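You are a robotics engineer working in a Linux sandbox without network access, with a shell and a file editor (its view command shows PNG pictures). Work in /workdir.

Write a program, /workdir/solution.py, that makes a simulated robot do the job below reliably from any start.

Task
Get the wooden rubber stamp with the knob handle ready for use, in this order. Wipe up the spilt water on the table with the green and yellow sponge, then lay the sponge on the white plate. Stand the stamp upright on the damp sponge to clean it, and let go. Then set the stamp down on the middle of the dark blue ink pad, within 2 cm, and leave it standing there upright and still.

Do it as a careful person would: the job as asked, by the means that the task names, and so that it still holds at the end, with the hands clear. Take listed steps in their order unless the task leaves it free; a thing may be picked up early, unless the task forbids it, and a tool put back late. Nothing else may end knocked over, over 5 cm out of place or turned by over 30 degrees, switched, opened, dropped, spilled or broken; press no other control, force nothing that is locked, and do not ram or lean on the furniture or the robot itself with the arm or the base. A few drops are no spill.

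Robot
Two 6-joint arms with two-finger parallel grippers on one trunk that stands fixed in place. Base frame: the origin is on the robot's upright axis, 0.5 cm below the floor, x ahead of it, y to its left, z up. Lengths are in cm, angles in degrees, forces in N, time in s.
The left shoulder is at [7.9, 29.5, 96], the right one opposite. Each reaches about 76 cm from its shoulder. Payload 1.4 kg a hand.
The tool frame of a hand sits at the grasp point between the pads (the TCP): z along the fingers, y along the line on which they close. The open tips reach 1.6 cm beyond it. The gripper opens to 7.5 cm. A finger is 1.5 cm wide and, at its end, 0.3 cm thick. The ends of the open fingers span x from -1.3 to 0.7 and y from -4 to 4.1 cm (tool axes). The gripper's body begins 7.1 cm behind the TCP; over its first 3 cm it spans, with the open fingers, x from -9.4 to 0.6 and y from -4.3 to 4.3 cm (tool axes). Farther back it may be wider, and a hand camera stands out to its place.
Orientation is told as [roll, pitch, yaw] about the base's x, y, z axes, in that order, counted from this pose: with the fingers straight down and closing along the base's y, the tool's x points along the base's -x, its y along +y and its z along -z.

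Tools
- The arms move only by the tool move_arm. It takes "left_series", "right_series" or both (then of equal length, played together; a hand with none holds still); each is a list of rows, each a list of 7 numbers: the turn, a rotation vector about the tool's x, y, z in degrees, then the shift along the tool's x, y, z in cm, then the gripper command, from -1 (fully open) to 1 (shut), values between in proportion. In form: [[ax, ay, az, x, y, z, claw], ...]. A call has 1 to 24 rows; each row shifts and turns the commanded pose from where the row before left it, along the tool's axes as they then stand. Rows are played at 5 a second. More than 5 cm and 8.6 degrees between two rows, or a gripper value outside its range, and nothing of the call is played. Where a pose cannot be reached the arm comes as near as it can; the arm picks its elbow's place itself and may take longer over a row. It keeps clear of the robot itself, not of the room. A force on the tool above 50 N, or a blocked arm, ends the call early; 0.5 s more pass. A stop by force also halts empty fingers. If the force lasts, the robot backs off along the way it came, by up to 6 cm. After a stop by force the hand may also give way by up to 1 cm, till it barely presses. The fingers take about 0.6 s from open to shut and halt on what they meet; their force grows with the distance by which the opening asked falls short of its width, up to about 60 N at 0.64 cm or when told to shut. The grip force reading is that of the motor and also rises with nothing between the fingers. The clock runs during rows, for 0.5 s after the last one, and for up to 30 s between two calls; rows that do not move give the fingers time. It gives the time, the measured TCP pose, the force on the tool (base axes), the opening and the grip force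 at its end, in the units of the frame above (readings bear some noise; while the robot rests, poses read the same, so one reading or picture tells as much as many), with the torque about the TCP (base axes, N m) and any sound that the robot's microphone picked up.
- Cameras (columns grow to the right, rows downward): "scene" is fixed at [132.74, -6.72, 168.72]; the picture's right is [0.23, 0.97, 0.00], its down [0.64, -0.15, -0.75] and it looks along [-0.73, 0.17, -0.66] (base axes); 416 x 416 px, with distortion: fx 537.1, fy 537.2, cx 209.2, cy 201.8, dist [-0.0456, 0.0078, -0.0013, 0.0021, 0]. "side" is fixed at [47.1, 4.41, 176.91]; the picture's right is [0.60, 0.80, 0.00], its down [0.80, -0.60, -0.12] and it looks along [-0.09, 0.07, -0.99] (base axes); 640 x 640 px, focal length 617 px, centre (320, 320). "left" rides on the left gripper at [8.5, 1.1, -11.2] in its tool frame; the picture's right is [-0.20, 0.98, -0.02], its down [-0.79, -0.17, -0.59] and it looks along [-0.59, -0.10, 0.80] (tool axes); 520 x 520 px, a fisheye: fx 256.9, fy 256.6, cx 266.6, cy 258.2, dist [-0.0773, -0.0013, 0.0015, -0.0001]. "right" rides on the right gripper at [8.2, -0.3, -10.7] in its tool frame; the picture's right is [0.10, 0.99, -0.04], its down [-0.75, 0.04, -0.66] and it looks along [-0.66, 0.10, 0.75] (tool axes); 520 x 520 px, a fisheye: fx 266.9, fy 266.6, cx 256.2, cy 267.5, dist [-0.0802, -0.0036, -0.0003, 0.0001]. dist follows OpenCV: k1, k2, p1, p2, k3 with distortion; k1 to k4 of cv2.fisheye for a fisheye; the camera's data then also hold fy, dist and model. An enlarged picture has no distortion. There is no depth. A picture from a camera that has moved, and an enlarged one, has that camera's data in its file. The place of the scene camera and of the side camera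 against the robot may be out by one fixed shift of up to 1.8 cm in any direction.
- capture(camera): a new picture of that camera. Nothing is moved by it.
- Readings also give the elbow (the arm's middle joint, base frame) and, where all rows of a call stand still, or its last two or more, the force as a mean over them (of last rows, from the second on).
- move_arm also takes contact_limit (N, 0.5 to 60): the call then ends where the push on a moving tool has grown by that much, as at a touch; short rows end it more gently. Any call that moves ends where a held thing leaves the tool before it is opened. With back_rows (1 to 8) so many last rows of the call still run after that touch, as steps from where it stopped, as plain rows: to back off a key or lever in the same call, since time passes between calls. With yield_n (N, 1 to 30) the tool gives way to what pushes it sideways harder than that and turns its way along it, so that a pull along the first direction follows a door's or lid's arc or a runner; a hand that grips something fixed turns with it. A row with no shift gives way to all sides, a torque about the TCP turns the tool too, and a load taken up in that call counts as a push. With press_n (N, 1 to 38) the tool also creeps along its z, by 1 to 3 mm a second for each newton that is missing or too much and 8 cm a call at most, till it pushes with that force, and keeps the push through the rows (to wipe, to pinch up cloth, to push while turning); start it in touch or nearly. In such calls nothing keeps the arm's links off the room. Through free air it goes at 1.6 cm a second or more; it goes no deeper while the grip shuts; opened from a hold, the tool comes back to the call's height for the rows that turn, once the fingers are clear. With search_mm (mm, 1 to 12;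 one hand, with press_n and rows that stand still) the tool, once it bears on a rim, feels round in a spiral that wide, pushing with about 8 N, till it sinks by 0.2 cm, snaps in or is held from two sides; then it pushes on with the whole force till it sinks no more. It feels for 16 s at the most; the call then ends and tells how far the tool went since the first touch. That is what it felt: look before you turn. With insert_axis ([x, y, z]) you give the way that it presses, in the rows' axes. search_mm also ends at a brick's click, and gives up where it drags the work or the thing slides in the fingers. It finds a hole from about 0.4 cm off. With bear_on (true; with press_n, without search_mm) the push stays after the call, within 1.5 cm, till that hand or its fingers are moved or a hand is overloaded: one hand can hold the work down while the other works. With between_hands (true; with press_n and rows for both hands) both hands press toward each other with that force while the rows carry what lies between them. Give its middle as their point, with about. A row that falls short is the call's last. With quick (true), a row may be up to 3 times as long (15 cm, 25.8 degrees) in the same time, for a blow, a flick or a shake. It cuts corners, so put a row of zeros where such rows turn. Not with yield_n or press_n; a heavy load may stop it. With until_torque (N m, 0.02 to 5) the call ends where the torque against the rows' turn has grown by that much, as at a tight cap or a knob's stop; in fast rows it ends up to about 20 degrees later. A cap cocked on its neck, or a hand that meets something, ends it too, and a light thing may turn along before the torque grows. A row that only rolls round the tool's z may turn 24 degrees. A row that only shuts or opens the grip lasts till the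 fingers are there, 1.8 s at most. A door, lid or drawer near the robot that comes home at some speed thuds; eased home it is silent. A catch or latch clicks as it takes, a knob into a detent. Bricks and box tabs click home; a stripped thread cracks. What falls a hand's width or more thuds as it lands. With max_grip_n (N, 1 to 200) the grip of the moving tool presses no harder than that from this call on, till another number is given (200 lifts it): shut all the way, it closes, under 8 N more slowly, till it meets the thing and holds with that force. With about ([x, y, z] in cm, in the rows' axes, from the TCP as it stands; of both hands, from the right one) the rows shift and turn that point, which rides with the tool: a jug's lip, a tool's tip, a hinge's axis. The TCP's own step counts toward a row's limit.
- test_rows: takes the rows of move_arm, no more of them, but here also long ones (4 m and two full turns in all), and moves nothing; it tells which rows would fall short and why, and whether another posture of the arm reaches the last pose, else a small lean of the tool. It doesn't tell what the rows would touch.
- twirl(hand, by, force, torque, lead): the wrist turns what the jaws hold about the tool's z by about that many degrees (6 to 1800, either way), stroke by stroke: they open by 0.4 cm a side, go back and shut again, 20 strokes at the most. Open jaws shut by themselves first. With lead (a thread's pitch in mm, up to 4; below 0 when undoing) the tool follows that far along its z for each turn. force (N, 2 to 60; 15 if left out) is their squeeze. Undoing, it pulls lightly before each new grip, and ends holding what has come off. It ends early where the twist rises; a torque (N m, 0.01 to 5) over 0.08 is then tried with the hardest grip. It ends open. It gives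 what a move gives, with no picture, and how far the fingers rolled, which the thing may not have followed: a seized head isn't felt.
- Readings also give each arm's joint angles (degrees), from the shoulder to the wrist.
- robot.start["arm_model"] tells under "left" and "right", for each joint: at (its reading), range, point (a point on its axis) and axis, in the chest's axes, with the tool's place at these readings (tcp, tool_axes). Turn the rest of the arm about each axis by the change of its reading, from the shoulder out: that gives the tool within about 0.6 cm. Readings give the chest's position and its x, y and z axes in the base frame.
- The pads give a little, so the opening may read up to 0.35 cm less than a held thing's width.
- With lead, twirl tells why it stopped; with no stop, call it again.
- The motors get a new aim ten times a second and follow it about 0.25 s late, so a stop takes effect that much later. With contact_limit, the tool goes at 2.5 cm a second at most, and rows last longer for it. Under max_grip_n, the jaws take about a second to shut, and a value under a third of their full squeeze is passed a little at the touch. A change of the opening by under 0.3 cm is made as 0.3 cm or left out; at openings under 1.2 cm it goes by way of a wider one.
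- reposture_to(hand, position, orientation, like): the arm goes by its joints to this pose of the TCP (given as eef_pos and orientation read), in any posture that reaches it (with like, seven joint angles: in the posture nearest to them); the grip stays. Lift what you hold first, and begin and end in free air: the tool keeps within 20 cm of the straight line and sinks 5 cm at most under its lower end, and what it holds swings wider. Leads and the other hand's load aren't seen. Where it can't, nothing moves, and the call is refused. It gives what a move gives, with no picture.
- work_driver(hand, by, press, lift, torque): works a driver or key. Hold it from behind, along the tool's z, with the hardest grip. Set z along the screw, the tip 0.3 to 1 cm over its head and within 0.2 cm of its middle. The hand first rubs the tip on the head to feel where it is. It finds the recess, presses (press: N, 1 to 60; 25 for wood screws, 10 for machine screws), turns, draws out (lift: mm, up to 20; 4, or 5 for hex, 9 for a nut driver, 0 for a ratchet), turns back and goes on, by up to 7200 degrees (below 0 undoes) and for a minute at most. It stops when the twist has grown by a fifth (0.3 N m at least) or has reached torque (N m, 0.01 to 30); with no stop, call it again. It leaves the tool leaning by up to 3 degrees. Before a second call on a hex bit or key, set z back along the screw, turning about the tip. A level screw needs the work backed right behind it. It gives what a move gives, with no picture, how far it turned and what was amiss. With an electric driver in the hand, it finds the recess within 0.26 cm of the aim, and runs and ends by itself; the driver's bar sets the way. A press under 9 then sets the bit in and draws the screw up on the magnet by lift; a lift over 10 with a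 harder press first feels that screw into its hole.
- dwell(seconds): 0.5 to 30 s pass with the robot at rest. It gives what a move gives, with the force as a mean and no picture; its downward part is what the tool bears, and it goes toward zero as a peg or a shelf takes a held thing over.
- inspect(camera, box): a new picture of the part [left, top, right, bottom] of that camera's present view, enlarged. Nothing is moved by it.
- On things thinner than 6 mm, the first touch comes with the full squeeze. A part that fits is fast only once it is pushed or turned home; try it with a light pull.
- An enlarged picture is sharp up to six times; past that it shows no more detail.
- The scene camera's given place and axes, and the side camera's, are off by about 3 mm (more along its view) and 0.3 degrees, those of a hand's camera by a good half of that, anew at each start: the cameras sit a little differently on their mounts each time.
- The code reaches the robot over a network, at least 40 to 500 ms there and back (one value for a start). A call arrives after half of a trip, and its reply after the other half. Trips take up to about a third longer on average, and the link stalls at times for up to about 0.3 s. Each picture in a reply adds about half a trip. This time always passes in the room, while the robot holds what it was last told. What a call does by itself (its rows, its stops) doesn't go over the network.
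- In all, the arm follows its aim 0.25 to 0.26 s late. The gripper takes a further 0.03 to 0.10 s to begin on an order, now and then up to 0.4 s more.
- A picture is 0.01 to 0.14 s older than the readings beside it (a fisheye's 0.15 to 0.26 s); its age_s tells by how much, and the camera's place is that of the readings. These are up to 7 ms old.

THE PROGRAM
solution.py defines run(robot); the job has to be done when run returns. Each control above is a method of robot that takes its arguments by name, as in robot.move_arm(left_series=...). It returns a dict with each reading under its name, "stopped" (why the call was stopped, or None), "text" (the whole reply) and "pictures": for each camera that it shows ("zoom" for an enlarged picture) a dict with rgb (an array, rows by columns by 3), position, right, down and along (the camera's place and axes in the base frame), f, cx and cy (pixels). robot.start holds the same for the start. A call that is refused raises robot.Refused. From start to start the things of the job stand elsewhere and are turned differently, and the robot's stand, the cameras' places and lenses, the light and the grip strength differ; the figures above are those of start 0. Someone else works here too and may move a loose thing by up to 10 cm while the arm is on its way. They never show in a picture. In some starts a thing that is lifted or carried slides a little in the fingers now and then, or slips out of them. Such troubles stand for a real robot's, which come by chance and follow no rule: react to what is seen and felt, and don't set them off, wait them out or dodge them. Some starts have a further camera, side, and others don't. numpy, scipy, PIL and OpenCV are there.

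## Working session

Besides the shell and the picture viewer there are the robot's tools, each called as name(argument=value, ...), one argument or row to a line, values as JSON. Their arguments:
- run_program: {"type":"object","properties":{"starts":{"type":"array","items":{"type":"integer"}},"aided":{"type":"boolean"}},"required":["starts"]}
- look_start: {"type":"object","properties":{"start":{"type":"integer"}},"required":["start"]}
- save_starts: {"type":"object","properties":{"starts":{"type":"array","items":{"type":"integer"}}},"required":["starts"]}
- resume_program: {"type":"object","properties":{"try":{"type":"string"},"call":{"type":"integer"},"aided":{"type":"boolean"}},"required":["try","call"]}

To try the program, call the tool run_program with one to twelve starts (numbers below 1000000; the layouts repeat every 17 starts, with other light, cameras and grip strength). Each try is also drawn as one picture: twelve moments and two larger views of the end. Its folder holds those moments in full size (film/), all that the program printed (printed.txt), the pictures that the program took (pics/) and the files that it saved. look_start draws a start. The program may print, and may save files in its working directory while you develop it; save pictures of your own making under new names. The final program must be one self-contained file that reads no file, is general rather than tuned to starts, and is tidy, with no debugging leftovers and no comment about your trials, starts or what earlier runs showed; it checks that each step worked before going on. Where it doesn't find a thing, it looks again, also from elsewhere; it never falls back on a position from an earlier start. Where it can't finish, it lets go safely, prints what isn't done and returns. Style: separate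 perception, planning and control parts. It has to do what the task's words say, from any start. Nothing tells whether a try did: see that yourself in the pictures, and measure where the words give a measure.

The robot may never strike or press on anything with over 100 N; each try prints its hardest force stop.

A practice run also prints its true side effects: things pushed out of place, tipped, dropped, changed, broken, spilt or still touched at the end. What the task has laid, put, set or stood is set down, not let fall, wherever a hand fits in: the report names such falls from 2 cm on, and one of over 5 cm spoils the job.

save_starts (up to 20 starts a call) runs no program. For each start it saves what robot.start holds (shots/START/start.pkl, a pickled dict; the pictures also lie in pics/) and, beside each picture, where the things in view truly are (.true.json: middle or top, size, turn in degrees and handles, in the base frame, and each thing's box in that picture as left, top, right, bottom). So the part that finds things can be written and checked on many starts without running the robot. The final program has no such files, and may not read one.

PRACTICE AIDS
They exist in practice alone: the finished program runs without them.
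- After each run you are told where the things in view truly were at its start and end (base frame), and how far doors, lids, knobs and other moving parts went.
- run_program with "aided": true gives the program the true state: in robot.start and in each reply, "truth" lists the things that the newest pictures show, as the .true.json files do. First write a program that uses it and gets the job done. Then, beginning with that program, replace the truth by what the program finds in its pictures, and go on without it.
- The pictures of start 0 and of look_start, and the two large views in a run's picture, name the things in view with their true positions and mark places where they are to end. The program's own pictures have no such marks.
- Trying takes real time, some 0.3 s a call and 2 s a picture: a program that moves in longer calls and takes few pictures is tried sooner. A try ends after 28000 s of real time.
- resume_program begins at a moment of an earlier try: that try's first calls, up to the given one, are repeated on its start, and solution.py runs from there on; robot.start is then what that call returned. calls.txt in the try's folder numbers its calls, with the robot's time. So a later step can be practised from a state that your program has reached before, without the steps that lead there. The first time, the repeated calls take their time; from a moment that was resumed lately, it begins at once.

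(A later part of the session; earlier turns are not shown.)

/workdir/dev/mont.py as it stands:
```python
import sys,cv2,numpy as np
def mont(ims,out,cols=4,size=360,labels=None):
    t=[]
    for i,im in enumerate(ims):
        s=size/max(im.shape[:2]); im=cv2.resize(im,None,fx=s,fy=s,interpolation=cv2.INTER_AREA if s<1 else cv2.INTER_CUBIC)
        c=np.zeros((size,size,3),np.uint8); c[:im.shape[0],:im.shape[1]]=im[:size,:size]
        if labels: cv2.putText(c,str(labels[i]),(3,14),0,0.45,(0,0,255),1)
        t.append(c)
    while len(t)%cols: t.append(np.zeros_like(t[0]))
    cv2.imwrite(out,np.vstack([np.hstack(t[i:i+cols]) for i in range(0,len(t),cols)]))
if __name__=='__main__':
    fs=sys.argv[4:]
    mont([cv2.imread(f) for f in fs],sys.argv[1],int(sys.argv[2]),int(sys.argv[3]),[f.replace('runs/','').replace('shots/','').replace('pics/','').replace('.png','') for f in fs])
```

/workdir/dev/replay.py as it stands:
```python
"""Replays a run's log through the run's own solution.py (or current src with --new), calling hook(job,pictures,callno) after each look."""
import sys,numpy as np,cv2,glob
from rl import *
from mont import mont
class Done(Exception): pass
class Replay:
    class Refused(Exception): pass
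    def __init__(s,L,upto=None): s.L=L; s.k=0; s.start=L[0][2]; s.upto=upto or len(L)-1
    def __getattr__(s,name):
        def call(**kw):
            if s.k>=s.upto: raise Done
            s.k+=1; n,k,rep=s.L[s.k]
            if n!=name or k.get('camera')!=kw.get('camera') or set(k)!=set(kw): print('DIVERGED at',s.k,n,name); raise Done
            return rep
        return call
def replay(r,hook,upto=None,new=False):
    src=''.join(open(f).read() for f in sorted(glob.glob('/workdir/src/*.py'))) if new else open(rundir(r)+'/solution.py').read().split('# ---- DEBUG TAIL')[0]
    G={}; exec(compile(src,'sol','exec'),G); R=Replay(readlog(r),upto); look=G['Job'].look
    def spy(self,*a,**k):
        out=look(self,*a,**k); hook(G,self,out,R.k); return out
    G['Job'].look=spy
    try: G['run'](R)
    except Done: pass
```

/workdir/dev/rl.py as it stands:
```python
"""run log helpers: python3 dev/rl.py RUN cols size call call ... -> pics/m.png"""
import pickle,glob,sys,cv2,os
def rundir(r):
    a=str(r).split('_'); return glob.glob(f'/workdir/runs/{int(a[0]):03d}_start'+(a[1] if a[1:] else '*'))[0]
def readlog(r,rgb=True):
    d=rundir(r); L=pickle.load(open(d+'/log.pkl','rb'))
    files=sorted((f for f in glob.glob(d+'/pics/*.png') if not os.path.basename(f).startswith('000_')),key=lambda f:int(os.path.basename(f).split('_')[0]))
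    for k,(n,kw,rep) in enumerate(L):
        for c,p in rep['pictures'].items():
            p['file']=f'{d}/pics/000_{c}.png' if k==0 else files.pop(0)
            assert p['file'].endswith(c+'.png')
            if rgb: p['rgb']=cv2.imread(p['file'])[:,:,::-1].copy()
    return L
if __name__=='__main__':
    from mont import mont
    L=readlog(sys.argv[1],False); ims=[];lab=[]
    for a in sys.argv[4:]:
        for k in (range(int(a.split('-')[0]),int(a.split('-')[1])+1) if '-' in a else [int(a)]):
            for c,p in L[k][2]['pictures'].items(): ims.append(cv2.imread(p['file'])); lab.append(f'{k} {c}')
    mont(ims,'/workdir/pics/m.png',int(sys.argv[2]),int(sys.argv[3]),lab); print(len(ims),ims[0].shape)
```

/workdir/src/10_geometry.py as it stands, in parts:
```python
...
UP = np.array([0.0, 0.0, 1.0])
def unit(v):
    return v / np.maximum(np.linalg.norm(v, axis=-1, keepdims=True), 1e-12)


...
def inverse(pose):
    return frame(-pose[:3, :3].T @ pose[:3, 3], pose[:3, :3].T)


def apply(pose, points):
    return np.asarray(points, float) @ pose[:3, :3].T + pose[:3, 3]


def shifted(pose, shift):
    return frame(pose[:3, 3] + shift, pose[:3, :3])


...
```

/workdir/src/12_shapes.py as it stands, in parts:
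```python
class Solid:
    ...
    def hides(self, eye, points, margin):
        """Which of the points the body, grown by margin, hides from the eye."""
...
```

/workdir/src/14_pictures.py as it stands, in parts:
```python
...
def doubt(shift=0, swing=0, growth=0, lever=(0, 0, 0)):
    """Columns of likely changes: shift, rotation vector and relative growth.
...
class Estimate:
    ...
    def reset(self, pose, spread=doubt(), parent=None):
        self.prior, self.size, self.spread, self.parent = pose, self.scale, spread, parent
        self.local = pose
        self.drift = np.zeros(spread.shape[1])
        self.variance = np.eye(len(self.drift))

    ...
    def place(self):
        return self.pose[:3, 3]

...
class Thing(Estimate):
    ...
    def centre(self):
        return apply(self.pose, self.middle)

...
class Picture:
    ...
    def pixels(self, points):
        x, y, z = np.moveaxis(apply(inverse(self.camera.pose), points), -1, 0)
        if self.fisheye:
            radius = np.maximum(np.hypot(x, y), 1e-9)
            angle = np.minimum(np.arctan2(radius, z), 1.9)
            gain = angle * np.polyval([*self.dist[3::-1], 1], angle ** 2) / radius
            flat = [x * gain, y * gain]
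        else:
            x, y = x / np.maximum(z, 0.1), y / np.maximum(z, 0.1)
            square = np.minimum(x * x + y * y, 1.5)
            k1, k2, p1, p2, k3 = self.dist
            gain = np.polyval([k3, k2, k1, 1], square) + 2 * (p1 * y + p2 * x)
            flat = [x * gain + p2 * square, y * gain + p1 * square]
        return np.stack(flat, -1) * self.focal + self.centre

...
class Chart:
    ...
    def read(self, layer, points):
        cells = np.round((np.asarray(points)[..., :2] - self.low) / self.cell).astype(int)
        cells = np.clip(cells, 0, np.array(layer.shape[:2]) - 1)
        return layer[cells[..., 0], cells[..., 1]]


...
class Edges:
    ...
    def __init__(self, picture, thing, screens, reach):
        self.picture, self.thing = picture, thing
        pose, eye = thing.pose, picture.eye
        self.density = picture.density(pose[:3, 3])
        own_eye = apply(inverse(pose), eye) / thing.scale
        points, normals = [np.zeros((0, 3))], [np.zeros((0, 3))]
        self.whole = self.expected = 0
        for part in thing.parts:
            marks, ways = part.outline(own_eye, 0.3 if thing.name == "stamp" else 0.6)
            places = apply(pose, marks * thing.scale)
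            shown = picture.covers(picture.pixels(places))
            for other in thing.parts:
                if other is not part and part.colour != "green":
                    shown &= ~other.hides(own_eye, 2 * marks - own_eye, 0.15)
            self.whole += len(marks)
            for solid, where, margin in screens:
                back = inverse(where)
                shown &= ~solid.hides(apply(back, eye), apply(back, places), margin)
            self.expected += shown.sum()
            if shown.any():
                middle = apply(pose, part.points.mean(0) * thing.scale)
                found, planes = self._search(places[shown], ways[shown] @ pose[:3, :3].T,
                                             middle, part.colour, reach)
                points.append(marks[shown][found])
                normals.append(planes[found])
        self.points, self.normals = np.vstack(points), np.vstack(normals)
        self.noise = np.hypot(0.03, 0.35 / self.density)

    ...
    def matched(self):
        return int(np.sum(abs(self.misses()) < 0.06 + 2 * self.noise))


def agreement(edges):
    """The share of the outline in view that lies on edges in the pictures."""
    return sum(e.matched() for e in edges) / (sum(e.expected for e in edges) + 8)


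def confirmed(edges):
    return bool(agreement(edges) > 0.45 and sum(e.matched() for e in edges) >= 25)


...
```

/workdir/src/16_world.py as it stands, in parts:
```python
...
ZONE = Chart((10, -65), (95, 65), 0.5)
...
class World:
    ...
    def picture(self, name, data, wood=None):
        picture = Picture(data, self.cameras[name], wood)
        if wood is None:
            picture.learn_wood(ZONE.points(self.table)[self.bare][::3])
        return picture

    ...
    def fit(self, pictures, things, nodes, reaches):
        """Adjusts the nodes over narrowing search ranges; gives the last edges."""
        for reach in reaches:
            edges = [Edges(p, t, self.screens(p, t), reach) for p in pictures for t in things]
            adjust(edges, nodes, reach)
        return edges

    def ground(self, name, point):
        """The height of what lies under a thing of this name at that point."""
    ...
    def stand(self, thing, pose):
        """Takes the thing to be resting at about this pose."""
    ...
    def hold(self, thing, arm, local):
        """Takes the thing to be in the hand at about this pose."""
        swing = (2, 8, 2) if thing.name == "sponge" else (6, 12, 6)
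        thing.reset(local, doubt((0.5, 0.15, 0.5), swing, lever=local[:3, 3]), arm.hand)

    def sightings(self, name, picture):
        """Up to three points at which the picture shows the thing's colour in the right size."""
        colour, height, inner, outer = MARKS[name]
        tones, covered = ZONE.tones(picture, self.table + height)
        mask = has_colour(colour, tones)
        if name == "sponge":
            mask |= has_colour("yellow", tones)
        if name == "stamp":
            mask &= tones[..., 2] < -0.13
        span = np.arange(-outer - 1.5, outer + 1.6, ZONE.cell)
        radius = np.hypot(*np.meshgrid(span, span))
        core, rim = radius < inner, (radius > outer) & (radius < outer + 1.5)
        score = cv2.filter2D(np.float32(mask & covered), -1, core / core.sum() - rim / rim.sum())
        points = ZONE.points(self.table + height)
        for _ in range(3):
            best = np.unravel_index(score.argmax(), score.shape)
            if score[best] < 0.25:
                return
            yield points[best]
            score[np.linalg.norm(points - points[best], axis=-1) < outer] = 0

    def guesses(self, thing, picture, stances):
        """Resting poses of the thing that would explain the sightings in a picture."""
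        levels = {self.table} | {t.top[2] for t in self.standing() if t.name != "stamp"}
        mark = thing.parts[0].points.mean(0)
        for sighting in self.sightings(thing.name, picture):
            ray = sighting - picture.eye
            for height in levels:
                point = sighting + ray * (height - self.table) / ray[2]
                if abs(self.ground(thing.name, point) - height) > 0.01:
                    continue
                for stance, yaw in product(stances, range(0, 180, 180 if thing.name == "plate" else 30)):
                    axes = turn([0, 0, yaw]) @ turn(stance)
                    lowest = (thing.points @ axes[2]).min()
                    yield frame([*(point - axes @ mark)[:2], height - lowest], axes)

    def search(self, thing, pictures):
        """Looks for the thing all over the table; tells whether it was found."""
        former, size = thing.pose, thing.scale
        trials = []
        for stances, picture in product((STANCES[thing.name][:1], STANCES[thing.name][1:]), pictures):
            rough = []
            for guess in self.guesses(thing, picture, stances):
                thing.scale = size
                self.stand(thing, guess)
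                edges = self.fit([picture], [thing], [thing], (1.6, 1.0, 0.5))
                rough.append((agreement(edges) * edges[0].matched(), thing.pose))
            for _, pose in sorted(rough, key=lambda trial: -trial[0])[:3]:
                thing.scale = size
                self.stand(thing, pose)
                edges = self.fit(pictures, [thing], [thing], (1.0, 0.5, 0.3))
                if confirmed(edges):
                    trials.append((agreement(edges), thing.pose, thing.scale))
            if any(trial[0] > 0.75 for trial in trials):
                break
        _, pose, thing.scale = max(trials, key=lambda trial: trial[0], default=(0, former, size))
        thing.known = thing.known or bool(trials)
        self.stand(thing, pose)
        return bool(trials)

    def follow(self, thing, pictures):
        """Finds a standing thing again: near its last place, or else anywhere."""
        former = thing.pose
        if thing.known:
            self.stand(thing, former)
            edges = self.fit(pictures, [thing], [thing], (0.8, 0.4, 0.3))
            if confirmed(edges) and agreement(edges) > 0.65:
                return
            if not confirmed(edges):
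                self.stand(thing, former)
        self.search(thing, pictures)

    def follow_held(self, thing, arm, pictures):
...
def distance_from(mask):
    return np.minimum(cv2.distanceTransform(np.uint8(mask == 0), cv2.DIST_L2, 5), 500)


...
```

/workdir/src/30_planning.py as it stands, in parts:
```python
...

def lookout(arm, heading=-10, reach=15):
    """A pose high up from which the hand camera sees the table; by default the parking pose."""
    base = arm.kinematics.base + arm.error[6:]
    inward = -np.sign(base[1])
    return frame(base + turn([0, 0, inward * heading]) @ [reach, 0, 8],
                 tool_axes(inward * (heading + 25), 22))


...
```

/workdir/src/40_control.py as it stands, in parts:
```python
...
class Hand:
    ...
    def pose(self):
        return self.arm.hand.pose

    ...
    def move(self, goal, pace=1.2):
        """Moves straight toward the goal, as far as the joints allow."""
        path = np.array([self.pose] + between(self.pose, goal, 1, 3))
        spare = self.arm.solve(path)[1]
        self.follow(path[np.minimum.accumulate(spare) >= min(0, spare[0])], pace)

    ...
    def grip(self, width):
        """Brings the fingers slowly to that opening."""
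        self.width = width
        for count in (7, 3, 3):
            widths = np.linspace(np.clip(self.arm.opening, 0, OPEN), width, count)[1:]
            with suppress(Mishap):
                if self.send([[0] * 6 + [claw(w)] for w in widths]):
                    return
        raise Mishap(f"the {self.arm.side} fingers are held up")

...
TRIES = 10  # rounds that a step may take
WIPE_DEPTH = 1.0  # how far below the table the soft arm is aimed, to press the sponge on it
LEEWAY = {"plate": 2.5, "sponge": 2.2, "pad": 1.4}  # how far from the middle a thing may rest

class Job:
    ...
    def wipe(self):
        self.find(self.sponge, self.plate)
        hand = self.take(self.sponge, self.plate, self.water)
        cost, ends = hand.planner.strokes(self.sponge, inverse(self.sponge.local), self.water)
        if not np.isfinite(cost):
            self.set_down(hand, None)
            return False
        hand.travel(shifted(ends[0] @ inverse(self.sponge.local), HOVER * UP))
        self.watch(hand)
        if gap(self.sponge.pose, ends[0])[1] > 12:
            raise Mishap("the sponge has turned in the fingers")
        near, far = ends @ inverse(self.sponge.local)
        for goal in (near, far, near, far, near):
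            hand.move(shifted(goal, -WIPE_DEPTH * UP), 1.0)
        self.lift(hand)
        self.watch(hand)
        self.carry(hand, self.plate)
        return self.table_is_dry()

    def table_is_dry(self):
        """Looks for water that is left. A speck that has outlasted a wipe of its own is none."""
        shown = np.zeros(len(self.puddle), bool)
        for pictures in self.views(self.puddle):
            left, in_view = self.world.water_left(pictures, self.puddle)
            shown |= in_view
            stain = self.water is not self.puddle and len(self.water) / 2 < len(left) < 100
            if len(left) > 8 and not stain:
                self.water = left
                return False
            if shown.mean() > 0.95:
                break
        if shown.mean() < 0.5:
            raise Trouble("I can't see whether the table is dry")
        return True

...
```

View /workdir/pics/m.png

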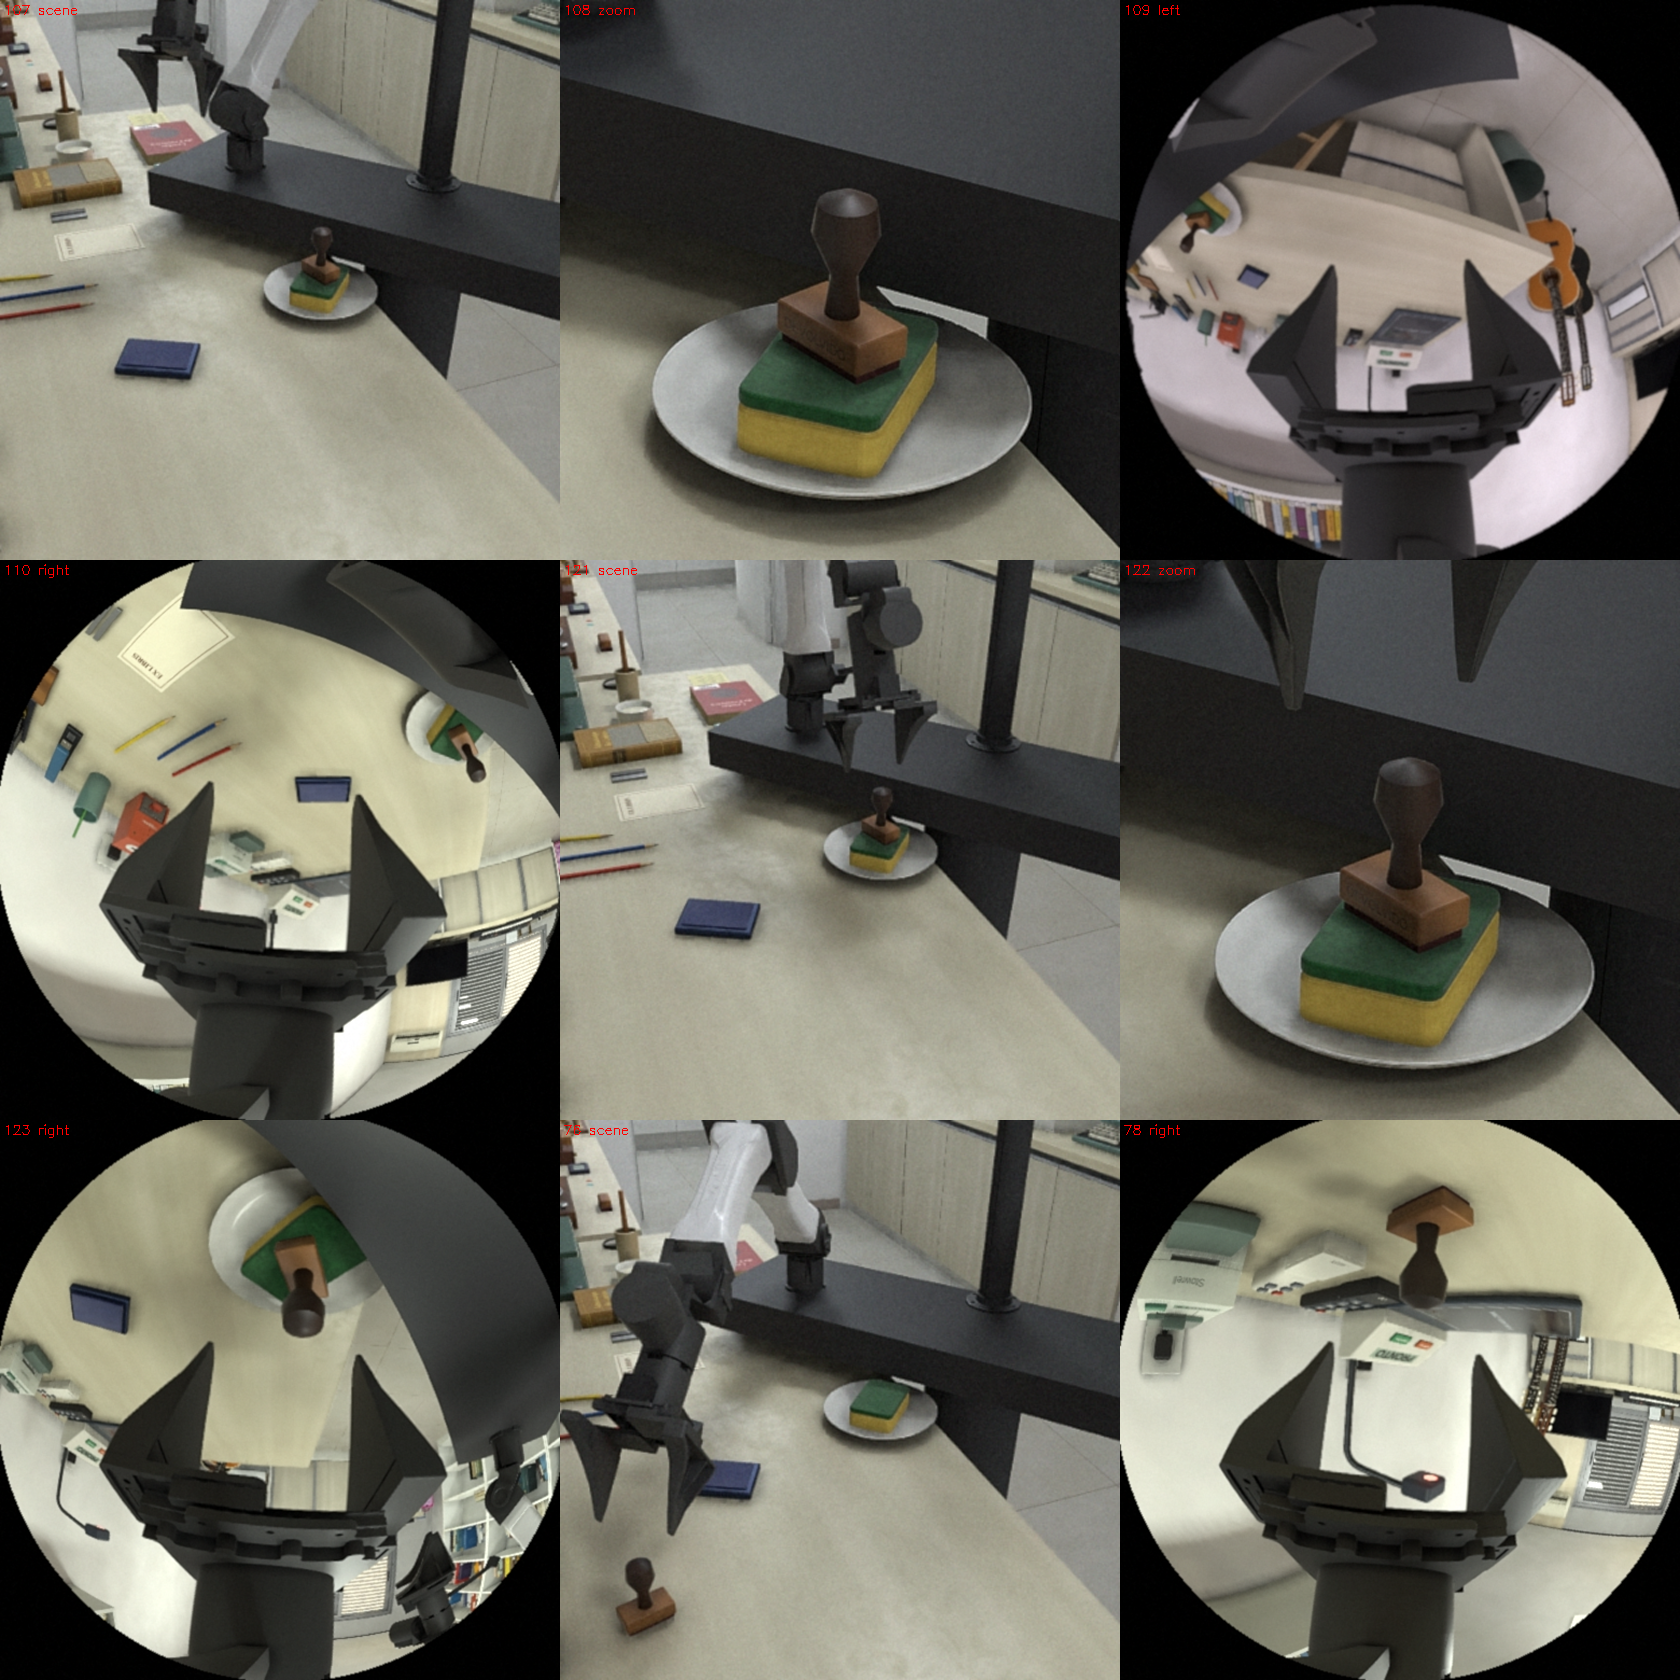

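```bash
cd /workdir/dev && cat > t14.py <<'E'
import sys,numpy as np
from replay import *
np.set_printoptions(precision=3,suppress=True,linewidth=200)
def hook(G,job,pics,k):
    W=job.world
    if k<int(sys.argv[2]): return
    print('look',k,[ (p.dist if p.fisheye else '') for p in pics])
    for n,t in W.things.items():
        E=W.fit(pics,[t],[],(0.3,))
        print('   ',n,t.sure,t.place,[(e.matched(),len(e.points),int(e.expected),round(e.density,1)) for e in E])
replay(sys.argv[1],hook,int(sys.argv[3]))
E
python3 t14.py 9_15 70 115
```

```text
look 74 ['', '', array([-0.041, -0.009,  0.001, -0.001]), array([-0.071, -0.007, -0.001, -0.002])]
    plate True [23.203 -5.477 75.322] [(68, 68, 78, np.float64(5.0)), (68, 69, 78, np.float64(17.0)), (1, 3, 59, np.float64(4.5)), (35, 35, 55, np.float64(5.9))]
    pad True [ 48.222 -16.212  75.322] [(59, 59, 59, np.float64(5.6)), (0, 0, 0, np.float64(19.2)), (0, 0, 59, np.float64(3.4)), (49, 49, 49, np.float64(5.0))]
    sponge True [23.231 -5.573 75.932] [(71, 76, 84, np.float64(5.0)), (74, 75, 84, np.float64(17.0)), (0, 0, 74, np.float64(4.6)), (52, 52, 66, np.float64(5.9))]
    stamp True [70.707 -7.868 75.322] [(100, 102, 102, np.float64(6.7)), (0, 0, 0, np.float64(23.1)), (0, 0, 0, np.float64(3.1)), (101, 106, 106, np.float64(3.6))]
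look 78 ['', '', array([-0.071, -0.007, -0.001, -0.002])]
    plate False [23.225 -5.451 75.322] [(68, 68, 78, np.float64(5.0)), (0, 0, 0, np.float64(12.1)), (0, 7, 76, np.float64(7.6))]
    pad True [ 48.274 -16.21   75.322] [(28, 28, 28, np.float64(5.6)), (27, 27, 28, np.float64(13.6)), (0, 0, 57, np.float64(19.1))]
    sponge False [23.237 -5.568 75.922] [(72, 76, 83, np.float64(5.0)), (0, 0, 0, np.float64(12.1)), (0, 0, 85, np.float64(7.7))]
    stamp True [70.682 -7.914 75.322] [(101, 102, 102, np.float64(6.7)), (97, 99, 102, np.float64(16.4)), (98, 102, 102, np.float64(13.1))]
look 82 ['', '', array([-0.071, -0.007, -0.001, -0.002])]
    plate False [23.226 -5.448 75.322] [(68, 68, 78, np.float64(5.0)), (0, 0, 0, np.float64(12.1)), (0, 19, 74, np.float64(7.5))]
    pad False [ 48.256 -16.223  75.322] [(27, 27, 27, np.float64(5.6)), (26, 26, 27, np.float64(13.6)), (0, 0, 59, np.float64(20.8))]
    sponge False [23.251 -5.565 75.922] [(71, 76, 83, np.float64(5.0)), (0, 0, 0, np.float64(12.1)), (0, 0, 85, np.float64(7.5))]
    stamp True [70.675 -7.913 75.322] [(102, 102, 102, np.float64(6.7)), (96, 98, 102, np.float64(16.4)), (95, 98, 98, np.float64(15.6))]
look 91 ['', '', array([-0.071, -0.007, -0.001, -0.002])]
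    plate False [23.219 -5.453 75.322] [(68, 68, 78, np.float64(5.0)), (0, 0, 0, np.float64(11.9)), (0, 23, 70, np.float64(7.5))]
    pad True [ 48.255 -16.221  75.322] [(30, 30, 30, np.float64(5.6)), (29, 29, 30, np.float64(13.5)), (0, 0, 59, np.float64(21.9))]
    sponge False [23.232 -5.574 75.922] [(72, 77, 83, np.float64(5.0)), (0, 0, 0, np.float64(12.0)), (0, 0, 85, np.float64(7.5))]
    stamp True [69.577 -8.367 76.76 ] [(50, 50, 50, np.float64(6.8)), (44, 48, 50, np.float64(16.3)), (78, 81, 81, np.float64(18.5))]
look 96 ['', '', array([-0.071, -0.007, -0.001, -0.002])]
    plate True [23.216 -5.47  75.322] [(64, 64, 74, np.float64(5.0)), (66, 66, 74, np.float64(16.4)), (19, 19, 48, np.float64(14.0))]
    pad True [ 48.22  -16.174  75.322] [(59, 59, 59, np.float64(5.6)), (0, 0, 0, np.float64(18.5)), (0, 0, 29, np.float64(11.6))]
    sponge True [23.252 -5.594 75.924] [(68, 71, 72, np.float64(5.0)), (66, 67, 72, np.float64(16.5)), (60, 61, 64, np.float64(14.4))]
    stamp True [24.538 -6.477 81.51 ] [(35, 40, 59, np.float64(5.1)), (39, 40, 59, np.float64(17.0)), (80, 82, 83, np.float64(18.5))]
look 103 ['', '', array([-0.071, -0.007, -0.001, -0.002])]
    plate True [23.227 -5.469 75.322] [(61, 61, 76, np.float64(5.0)), (62, 62, 76, np.float64(16.6)), (9, 9, 47, np.float64(16.2))]
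    pad True [ 48.231 -16.17   75.322] [(59, 59, 59, np.float64(5.6)), (0, 0, 0, np.float64(18.7)), (0, 0, 31, np.float64(11.7))]
    sponge True [23.263 -5.583 75.919] [(61, 63, 70, np.float64(5.0)), (66, 66, 70, np.float64(16.6)), (56, 56, 61, np.float64(16.6))]
    stamp True [23.362 -5.582 79.037] [(40, 45, 56, np.float64(5.1)), (48, 49, 56, np.float64(16.9)), (78, 81, 82, np.float64(18.4))]
look 110 ['', '', array([-0.041, -0.009,  0.001, -0.001]), array([-0.071, -0.007, -0.001, -0.002])]
    plate True [23.23  -5.472 75.322] [(64, 64, 78, np.float64(5.0)), (65, 66, 78, np.float64(16.6)), (37, 39, 62, np.float64(4.6)), (38, 38, 59, np.float64(5.9))]
    pad True [ 48.204 -16.178  75.322] [(59, 59, 59, np.float64(5.6)), (0, 0, 0, np.float64(18.7)), (54, 54, 59, np.float64(3.4)), (60, 60, 60, np.float64(5.0))]
    sponge True [23.266 -5.559 75.938] [(62, 64, 84, np.float64(5.0)), (66, 66, 84, np.float64(16.6)), (41, 41, 77, np.float64(4.6)), (45, 45, 75, np.float64(5.9))]
    stamp True [ 13.326 -60.144  76.458] [(84, 89, 102, np.float64(3.8)), (0, 0, 0, np.float64(12.5)), (0, 0, 0, np.float64(2.4)), (0, 0, 0, np.float64(6.6))]
look 114 ['', '', array([-0.071, -0.007, -0.001, -0.002])]
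    plate True [23.239 -5.444 75.322] [(64, 64, 78, np.float64(5.0)), (0, 0, 0, np.float64(22.3)), (0, 0, 0, np.float64(4.4))]
    pad True [ 48.236 -16.187  75.322] [(59, 59, 59, np.float64(5.6)), (0, 0, 0, np.float64(25.2)), (0, 0, 0, np.float64(4.5))]
    sponge True [23.268 -5.539 75.937] [(60, 62, 84, np.float64(5.0)), (0, 0, 0, np.float64(22.4)), (0, 0, 0, np.float64(4.4))]
    stamp True [ 16.057 -59.174  77.727] [(62, 76, 93, np.float64(3.8)), (66, 78, 93, np.float64(17.2)), (14, 17, 105, np.float64(13.2))]
Trying again: the stamp isn't where it was
```

```bash
cd /workdir/dev && cat lib.py | head -60; cat t6.py; python3 rl.py 9_15 3 560 112-114
```

```text
import pickle, json, glob, os, sys, time
for _f in sorted(glob.glob('/workdir/src/*.py')): exec(compile(open(_f).read(),_f,'exec'))
from mont import mont
np.set_printoptions(precision=2,suppress=True,linewidth=170)
NAMES={'sponge':'sponge','plate':'side plate','pad':'ink pad','stamp':'rubber stamp'}
def starts(): return sorted(int(d) for d in os.listdir('/workdir/shots'))
def load(i):
    s=pickle.load(open(f'/workdir/shots/{i}/start.pkl','rb')); t={}
    for f in glob.glob(f'/workdir/shots/{i}/pics/*.true.json'):
        for o in json.load(open(f))['things']: t.setdefault(o['name'],o)
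    return s,t
def true_poses(t):
    z=t['ink pad']['foot_top_z'][0]; out={}
    for n,k in NAMES.items():
        o=t[k]
        if n=='sponge':
            c=np.array(o['corners'])[:,:2]; a=c[1]-c[0]+c[2]-c[3]; b=c[2]-c[1]+c[3]-c[0]; d=a if np.linalg.norm(a)>np.linalg.norm(b) else b; yaw=np.degrees(np.arctan2(d[1],d[0]))
        else: yaw=o['yaw']
        out[n]=level([*o['centre'][:2],z],yaw)
    return out
def rpose(r,h): return frame(r[h+'_eef_pos'],Rotation.from_euler('xyz',r[h+'_orientation'],degrees=True).as_matrix()@np.diag([-1.,1,-1]))
def overlay(pic,edges,S=2,extra=()):
    im=cv2.resize(pic.rgb[:,:,::-1].astype(np.uint8),None,fx=S,fy=S,interpolation=cv2.INTER_CUBIC)
    def dots(P,col):
        for u in pic.pixels(P): cv2.circle(im,tuple(int(round((v+.5)*S*16-8)) for v in np.clip(u,-5000,5000)),14,col,-1,cv2.LINE_AA,4)
    for e in edges:
        if e.picture is not pic: continue
        T=e.thing.pose
        for part in e.thing.parts: dots(apply(T,part.outline(apply(inverse(T),pic.eye)/e.thing.scale,0.3 if e.thing.name=='stamp' else 0.6)[0]*e.thing.scale),(255,0,255))
        if len(e.points):
            ok=abs(e.misses())<0.06+2*e.noise; P=apply(T,e.points*e.thing.scale); dots(P[ok],(0,255,0)); dots(P[~ok],(0,0,255))
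    for s,T,m in extra: dots(apply(T,s.outline(apply(inverse(T),pic.eye),0.5)[0]),(255,255,0))
    return im
from lib import *
def build(i,noside=True):
    s,t=load(i)
    if noside: del s['pictures']['side']
    W=World(s); P={c:W.picture(c,d) for c,d in s['pictures'].items()}
    for th in W.things.values(): any(W.search(th,[P[c]]) for c in W.fixed)
    W.calibrate([P[c] for c in W.fixed]); E=W.update(list(P.values()))
    return W,P,E,t
if __name__=='__main__':
  ims=[];lab=[]
  for i in ([int(a) for a in sys.argv[2:]] or sorted(starts(),key=lambda i:i%17)):
    W,P,E,t=build(i,sys.argv[1]=='n'); t0=time.time(); w=W.map_table(list(P.values())); TP=true_poses(t); m=W.things['pad'].place-TP['pad'][:3,3]
    ag=[agreement([e for e in E if e.picture is P[c]]) for c in SIDES]
    print(i%17,i,(w.mean(0)-m)[:2].round(1) if len(w) else None,len(w)/4,'' if min(ag)>.7 else ag,end=' | ')
    if i<18:
        L=W.survey(list(P.values()),ZONE).mean(0); im=cv2.applyColorMap(np.clip(128+L.filled(0)*900,0,255).astype(np.uint8),cv2.COLORMAP_JET); im[L.mask]=0
        im[W.clutter==0]=(255,0,255); im[(W.inland>0)&(W.inland<.8)]=255; ims.append(im); lab.append(i)
  print(time.time()-t0)
  cv2.imwrite('/workdir/pics/m.png',np.vstack([np.hstack(ims[k:k+6]) for k in (0,6,12)]))
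3 (416, 416, 3)
```

View /workdir/pics/m.png

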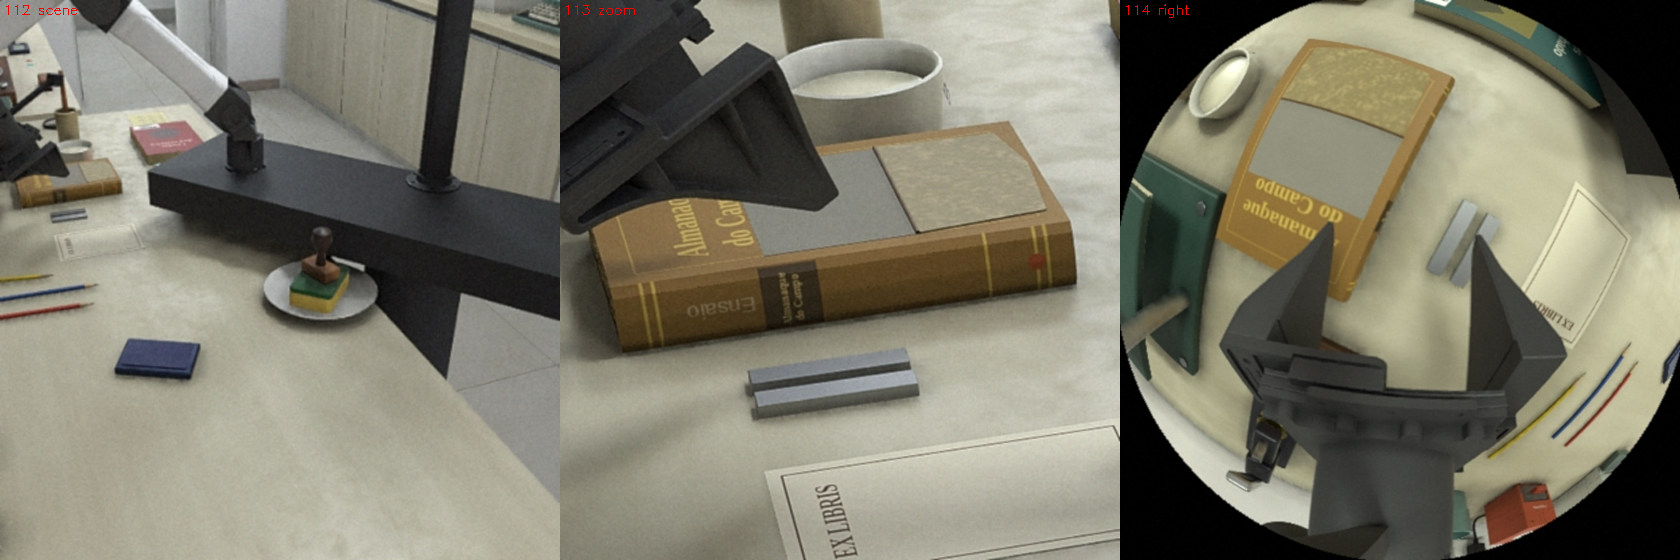

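```bash
cd /workdir && grep -h "left the tool" runs/009*/debug.txt | awk '{print $4, $(NF-20), $(NF-19)}' | awk '{c[$1]++} END{for(k in c) print c[k],k}'; grep -c UNSEEN runs/009*/debug.txt; grep -h "Trying" runs/009*/debug.txt | sort | uniq -c; for d in runs/009*; do tail -1 $d/calls.txt; done
```

```text
3 take>grip
3 wipe>take>lift>raise_aim
17 wipe>take>grip
1 wipe>move><genexpr>
14 wipe>lift>raise_aim
runs/009_start10/debug.txt:0
runs/009_start11/debug.txt:0
runs/009_start12/debug.txt:0
runs/009_start13/debug.txt:0
runs/009_start14/debug.txt:0
runs/009_start15/debug.txt:4
runs/009_start16/debug.txt:0
runs/009_start4/debug.txt:0
runs/009_start5/debug.txt:0
runs/009_start6/debug.txt:0
runs/009_start8/debug.txt:0
runs/009_start9/debug.txt:0
      1 Trying again: the plate isn't where it was
      2 Trying again: the right fingers are held up
     11 Trying again: the stamp isn't where it was
154 167.2 s capture
192 267.7 s capture
162 197.4 s capture
334 400.5 s move_arm
204 188.5 s capture
209 375.2 s move_arm
201 192.9 s capture
202 220.9 s capture
207 272.6 s capture
207 247.0 s capture
188 202.8 s capture
229 210.3 s capture
```

```bash
cd /workdir && grep -h " take>grip.*left the tool" runs/009*/debug.txt | cut -c1-150; python3 - <<'E'
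import re
def sub(f,a,b):
    s=open(f).read(); assert s.count(a)==1,(f,a,s.count(a)); open(f,'w').write(s.replace(a,b))
f='src/14_pictures.py'
sub(f,'''            angle = np.minimum(np.arctan2(radius, z), 1.9)
            gain = angle * np.polyval([*self.dist[3::-1], 1], angle ** 2) / radius
''','''            angle = np.arctan2(radius, z)
            gain = angle * np.polyval([*self.dist[3::-1], 1], np.minimum(angle, 1.25) ** 2) / radius
''')
sub(f,'''            for solid, where, margin in screens:
                back = inverse(where)
                shown &= ~solid.hides(apply(back, eye), apply(back, places), margin)
''','''            # The dark knob shows no edge against the dark robot behind it, either.
            behind = places + 30 * (part.colour == "dark") * unit(places - eye)
            for solid, where, margin in screens:
                back = inverse(where)
                shown &= ~solid.hides(apply(back, eye), apply(back, behind), margin)
''')
f='src/16_world.py'
sub(f,'''        swing = (2, 8, 2) if thing.name == "sponge" else (6, 12, 6)
        thing.reset(local, doubt((0.5, 0.15, 0.5), swing, lever=local[:3, 3]), arm.hand)
''','''        play = ((0.5, 0, 0.5), (0, 8, 0)) if thing.name == "sponge" else ((0.5, 0.15, 0.5), (6, 12, 6))
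        thing.reset(local, doubt(*play, lever=local[:3, 3]), arm.hand)
''')
sub(f,'''    def guesses(self, thing, picture, stances):
        """Resting poses of the thing that would explain the sightings in a picture."""
''','''    def guesses(self, thing, picture, stances, area):
        """Resting poses of the thing in that area that would explain the sightings in a picture."""
''')
sub(f,'''        for sighting in self.sightings(thing.name, picture):''','''        for sighting in self.sightings(thing.name, picture, area):''')
sub(f,'''                if abs(self.ground(thing.name, point) - height) > 0.01:''','''                if abs(self.ground(thing.name, point) - height) > 0.01 or not ZONE.read(area, point):''')
sub(f,'''    def sightings(self, name, picture):''','''    def sightings(self, name, picture, area):''')
sub(f,'''        points = ZONE.points(self.table + height)
        for _ in range(3):''','''        score[distance_from(area) * ZONE.cell > 6] = 0
        points = ZONE.points(self.table + height)
        for _ in range(3):''')
sub(f,'''    def search(self, thing, pictures):
        """Looks for the thing all over the table; tells whether it was found."""
        former, size = thing.pose, thing.scale
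        trials = []
''','''    def search(self, thing, pictures, radius=25):
        """Looks for the thing: at first all over the table, later on bare table round its place."""
        former, size, trials = thing.pose, thing.scale, []
        near = np.linalg.norm(ZONE.places - thing.centre[:2], axis=-1) < radius
        area = (near & (self.clutter > 0.5)) | (not thing.known)
''')
sub(f,'''self.guesses(thing, picture, stances):''','''self.guesses(thing, picture, stances, area):''')
sub(f,'''        """Finds a standing thing again: near its last place, or else anywhere."""
        former = thing.pose
        if thing.known:
            self.stand(thing, former)
            edges = self.fit(pictures, [thing], [thing], (0.8, 0.4, 0.3))
            if confirmed(edges) and agreement(edges) > 0.65:
                return
            if not confirmed(edges):
                self.stand(thing, former)
        self.search(thing, pictures)
''','''        """Finds a standing thing again: at its last place, or else farther off."""
        former = thing.pose
        self.stand(thing, former)
        edges = self.fit(pictures, [thing] * thing.known, [thing], (0.8, 0.4, 0.3))
        if not confirmed(edges):
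            self.stand(thing, former)
            self.search(thing, pictures)
        elif agreement(edges) < 0.65:
            self.search(thing, pictures, 8)
''')
f='src/40_control.py'
sub(f,'''        for count in (7, 3, 3):
''','''        for count in (7, 3, 3, 3, 3, 3):
''')
sub(f,'''WIPE_DEPTH = 1.0  # how far below the table the soft arm is aimed, to press the sponge on it
''','')
sub(f,'''            hand.move(shifted(goal, -WIPE_DEPTH * UP), 1.0)''','''            hand.move(pressing(hand.arm, goal), 1.0)''')
sub(f,'''len(left) < 100''','''len(left) < 40''')
f='src/30_planning.py'
sub(f,'''def lookout(arm''','''def pressing(arm, pose):
    """The aim with which the arm, the softer the farther it reaches, bears down with a few N."""
    reach = np.linalg.norm((pose[:3, 3] - arm.kinematics.base)[:2])
    return shifted(pose, -(0.9 + (reach / 55) ** 2) * UP)


def lookout(arm''')
E
cat dev/sim.py
```

```text
83 t116 r take>grip n6 p[38.8   1.16 78.32] e[0.31 0.04 0.39] T17 F[-1.08, -0.87, 1.48] o4.84 g5.5 stopped in row 4 (right hand): the held thing left 
84 t118 r take>grip n2 p[38.88  1.17 78.35] e[0.08 0.01 0.03] T17 F[-0.45, -0.59, 1.07] o3.74 g8.4 stopped in row 2 (right hand): the held thing left 
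85 t94 r take>grip n6 p[40.82  6.06 78.83] e[ 0.6  -0.19  0.52] T30 F[-2.01, -1.97, 1.43] o3.84 g7.4 stopped in row 6 (right hand): the held thing lef
"""python3 sim.py MODE SEED [starts]; MODE plain|move|slip"""
from t6 import *
import lib, io, contextlib, traceback
class Fake:
    class Refused(Exception): pass
    def __init__(s,start,mode,rng): s.start=start; s.mode=mode; s.rng=rng; s.ev=[]; s.calls=0; s.rows=0; s.minroom=9; s.top=0
    def attach(s,job):
        s.job=job; W=s.W=job.world; s.aim={h:a.read_pose for h,a in W.arms.items()}; s.open={h:7.5 for h in SIDES}; s.T={n:t.pose for n,t in W.things.items()}; s.held={h:None for h in SIDES}
        s.travels=0; s.when=s.rng.integers(1,8); s.slipcount=s.rng.integers(10,200)
    def dwell(s,seconds): pass
    def true(s,h):
        a=s.W.arms[h]; q,sp=a.kinematics.solve(s.aim[h][None],0); return a.pose_at(q[0]),q[0],sp[0]
    def move_arm(s,**kw):
        (k,rows),=kw.items(); h=k.split('_')[0]; assert 0<len(rows)<=24; s.calls+=1; W=s.W; stopped=None
        hand=[x for x in s.job.hands if x.arm.side==h][0]
        for r in rows:
            assert np.linalg.norm(r[:3])<8.6 and np.linalg.norm(r[3:6])<5 and -1<=r[6]<=1,r
            s.rows+=1; s.aim[h]=s.aim[h]@frame(r[3:6],turn(r[:3])); P,q,sp=s.true(h); w=(1-r[6])*3.75
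            if sp<-1.5: s.ev.append(f'LIMIT{sp:.0f}')
            if not s.held[h]:
                for n,wd,pt in (('sponge',6.4,1.6),('stamp',3,6)):
                    if w<wd<=s.open[h] and np.linalg.norm(apply(s.T[n],UP*pt)-P[:3,3])<2: s.held[h]=(n,inverse(P)@s.T[n],wd); s.ev.append(f'{h[0]}+{n[:3]}{180-tilt_of(P):.0f}')
            s.open[h]=w; s.block=0
            if s.held[h]:
                n,L,wd=s.held[h]; t=W.things[n]; T=P@L; low=apply(T,t.points)[:,2].min(); g=W.ground(n,apply(T,t.middle)); s.block=max(g-low,0); s.T[n]=shifted(T,s.block*UP); s.top=max(s.top,low-g)
                if n=='stamp': s.open[h]=max(w,2.8)
                s.slipcount-=1
                if w>wd:
                    s.held[h]=None; s.ev.append(f'-{180-tilt_of(P):.0f}@{g-W.table:.1f}'+(f'FALL{low-g:.1f}' if low-g>.5 else ''))
                elif s.mode=='slip' and s.slipcount<0 and low-g>1.5 and g==W.table and hand.planner.room(apply(T,t.middle)*[1,1,0]+UP*g,t)>5:
                    s.slipcount=1e9; s.held[h]=None; ax=turn([0,0,s.rng.uniform(0,360)])@turn(STANCES[n][s.rng.integers(len(STANCES[n]))]); s.open[h]=w
                    s.T[n]=frame([*(apply(T,t.middle)-ax@t.middle)[:2],g-(t.points@ax[2]).min()],ax); s.ev.append(f'slip{tilt_of(s.T[n]):.0f}{s.T[n][:2,3].round()}'); stopped='left the tool'; break
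            rm=hand.planner.room(apply(P,hand_skin(hand.arm,s.open[h]))[lib_body(hand,s.open[h])]).min(); s.minroom=min(s.minroom,rm)
        rep={'stopped':stopped}
        for x in SIDES:
            A=shifted(s.aim[x],s.block*UP*(x==h)); q=W.arms[x].kinematics.solve(A[None],0)[0][0]
            rep.update({x+'_eef_pos':A[:3,3],x+'_orientation':Rotation.from_matrix(A[:3,:3]@FINGERS_DOWN).as_euler('xyz',degrees=True),x+'_joint angles':np.insert(q,2,0),x+'_opening':s.open[x],x+'_finger_force':5.0*bool(s.held[x])})
        return rep
    def disturb(s,name):
        W=s.W; t=W.things[name]; p=s.job.planners[0]; rad=np.linalg.norm(t.points[:,:2],axis=1).max()
        if t.lowest>W.table+.3 or (name=='plate' and W.things['sponge'].rests_on(t.top,4)): return
        for _ in range(200):
            d=turn([0,0,s.rng.uniform(0,360)])@[s.rng.uniform(6,10),0,0]; c=t.place+d
            if p.room(c,t)>rad+1 and ZONE.read(W.clutter,c)>rad and np.linalg.norm(s.job.puddle-c,axis=1).min()>rad: s.T[name]=shifted(s.T[name],d); s.ev.append(f'move {name}{c[:2].round()}'); return
def lib_body(hand,o): return hand_skin(hand.arm,o)[:,2]<-3
def one(i,mode,seed):
    W,P,E,t=build(i,False); water=W.map_table(list(P.values())); R=Fake(load(i)[0],mode,np.random.default_rng(seed*1000+i))
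    class J(lib.__dict__.setdefault('Job0',lib.Job)):
        def __init__(s,robot):
            W0=lib.World; lib.World=lambda st:W; super().__init__(robot); lib.World=W0; R.attach(s)
        def take_bearings(s): return True
        def survey(s):
            s.clear(); s.puddle=s.water=water
            if mode=='move':
                for n in W.things: R.disturb(n); s.look([])
            return True
        def table_is_dry(s): return True
        def look(s,hands,*p):
            for n,t in W.things.items():
                if t.parent: t.reset(inverse(t.parent.pose)@R.T[n],parent=t.parent)
                else: W.stand(t,R.T[n])
                t.sure=True
            return [1]
    lib.Job=J; t0=time.time(); out=io.StringIO()
    with contextlib.redirect_stdout(out): lib.run(R)
    o=out.getvalue().replace('Trying again: ','').strip().split('\n'); o[-1]='ok' if o[-1].startswith('Done') else o[-1].split('Not done')[0].upper()
    print(i,' '.join(dict.fromkeys(R.ev) if len(R.ev)>20 else R.ev),f'| room {R.minroom:.1f} top {R.top:.0f} calls {R.calls} cpu {time.time()-t0:.0f} |','; '.join(dict.fromkeys(o)),flush=True)
if __name__=='__main__':
    for i in ([int(a) for a in sys.argv[3:]] or range(17)): one(i,sys.argv[1],int(sys.argv[2]))
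```

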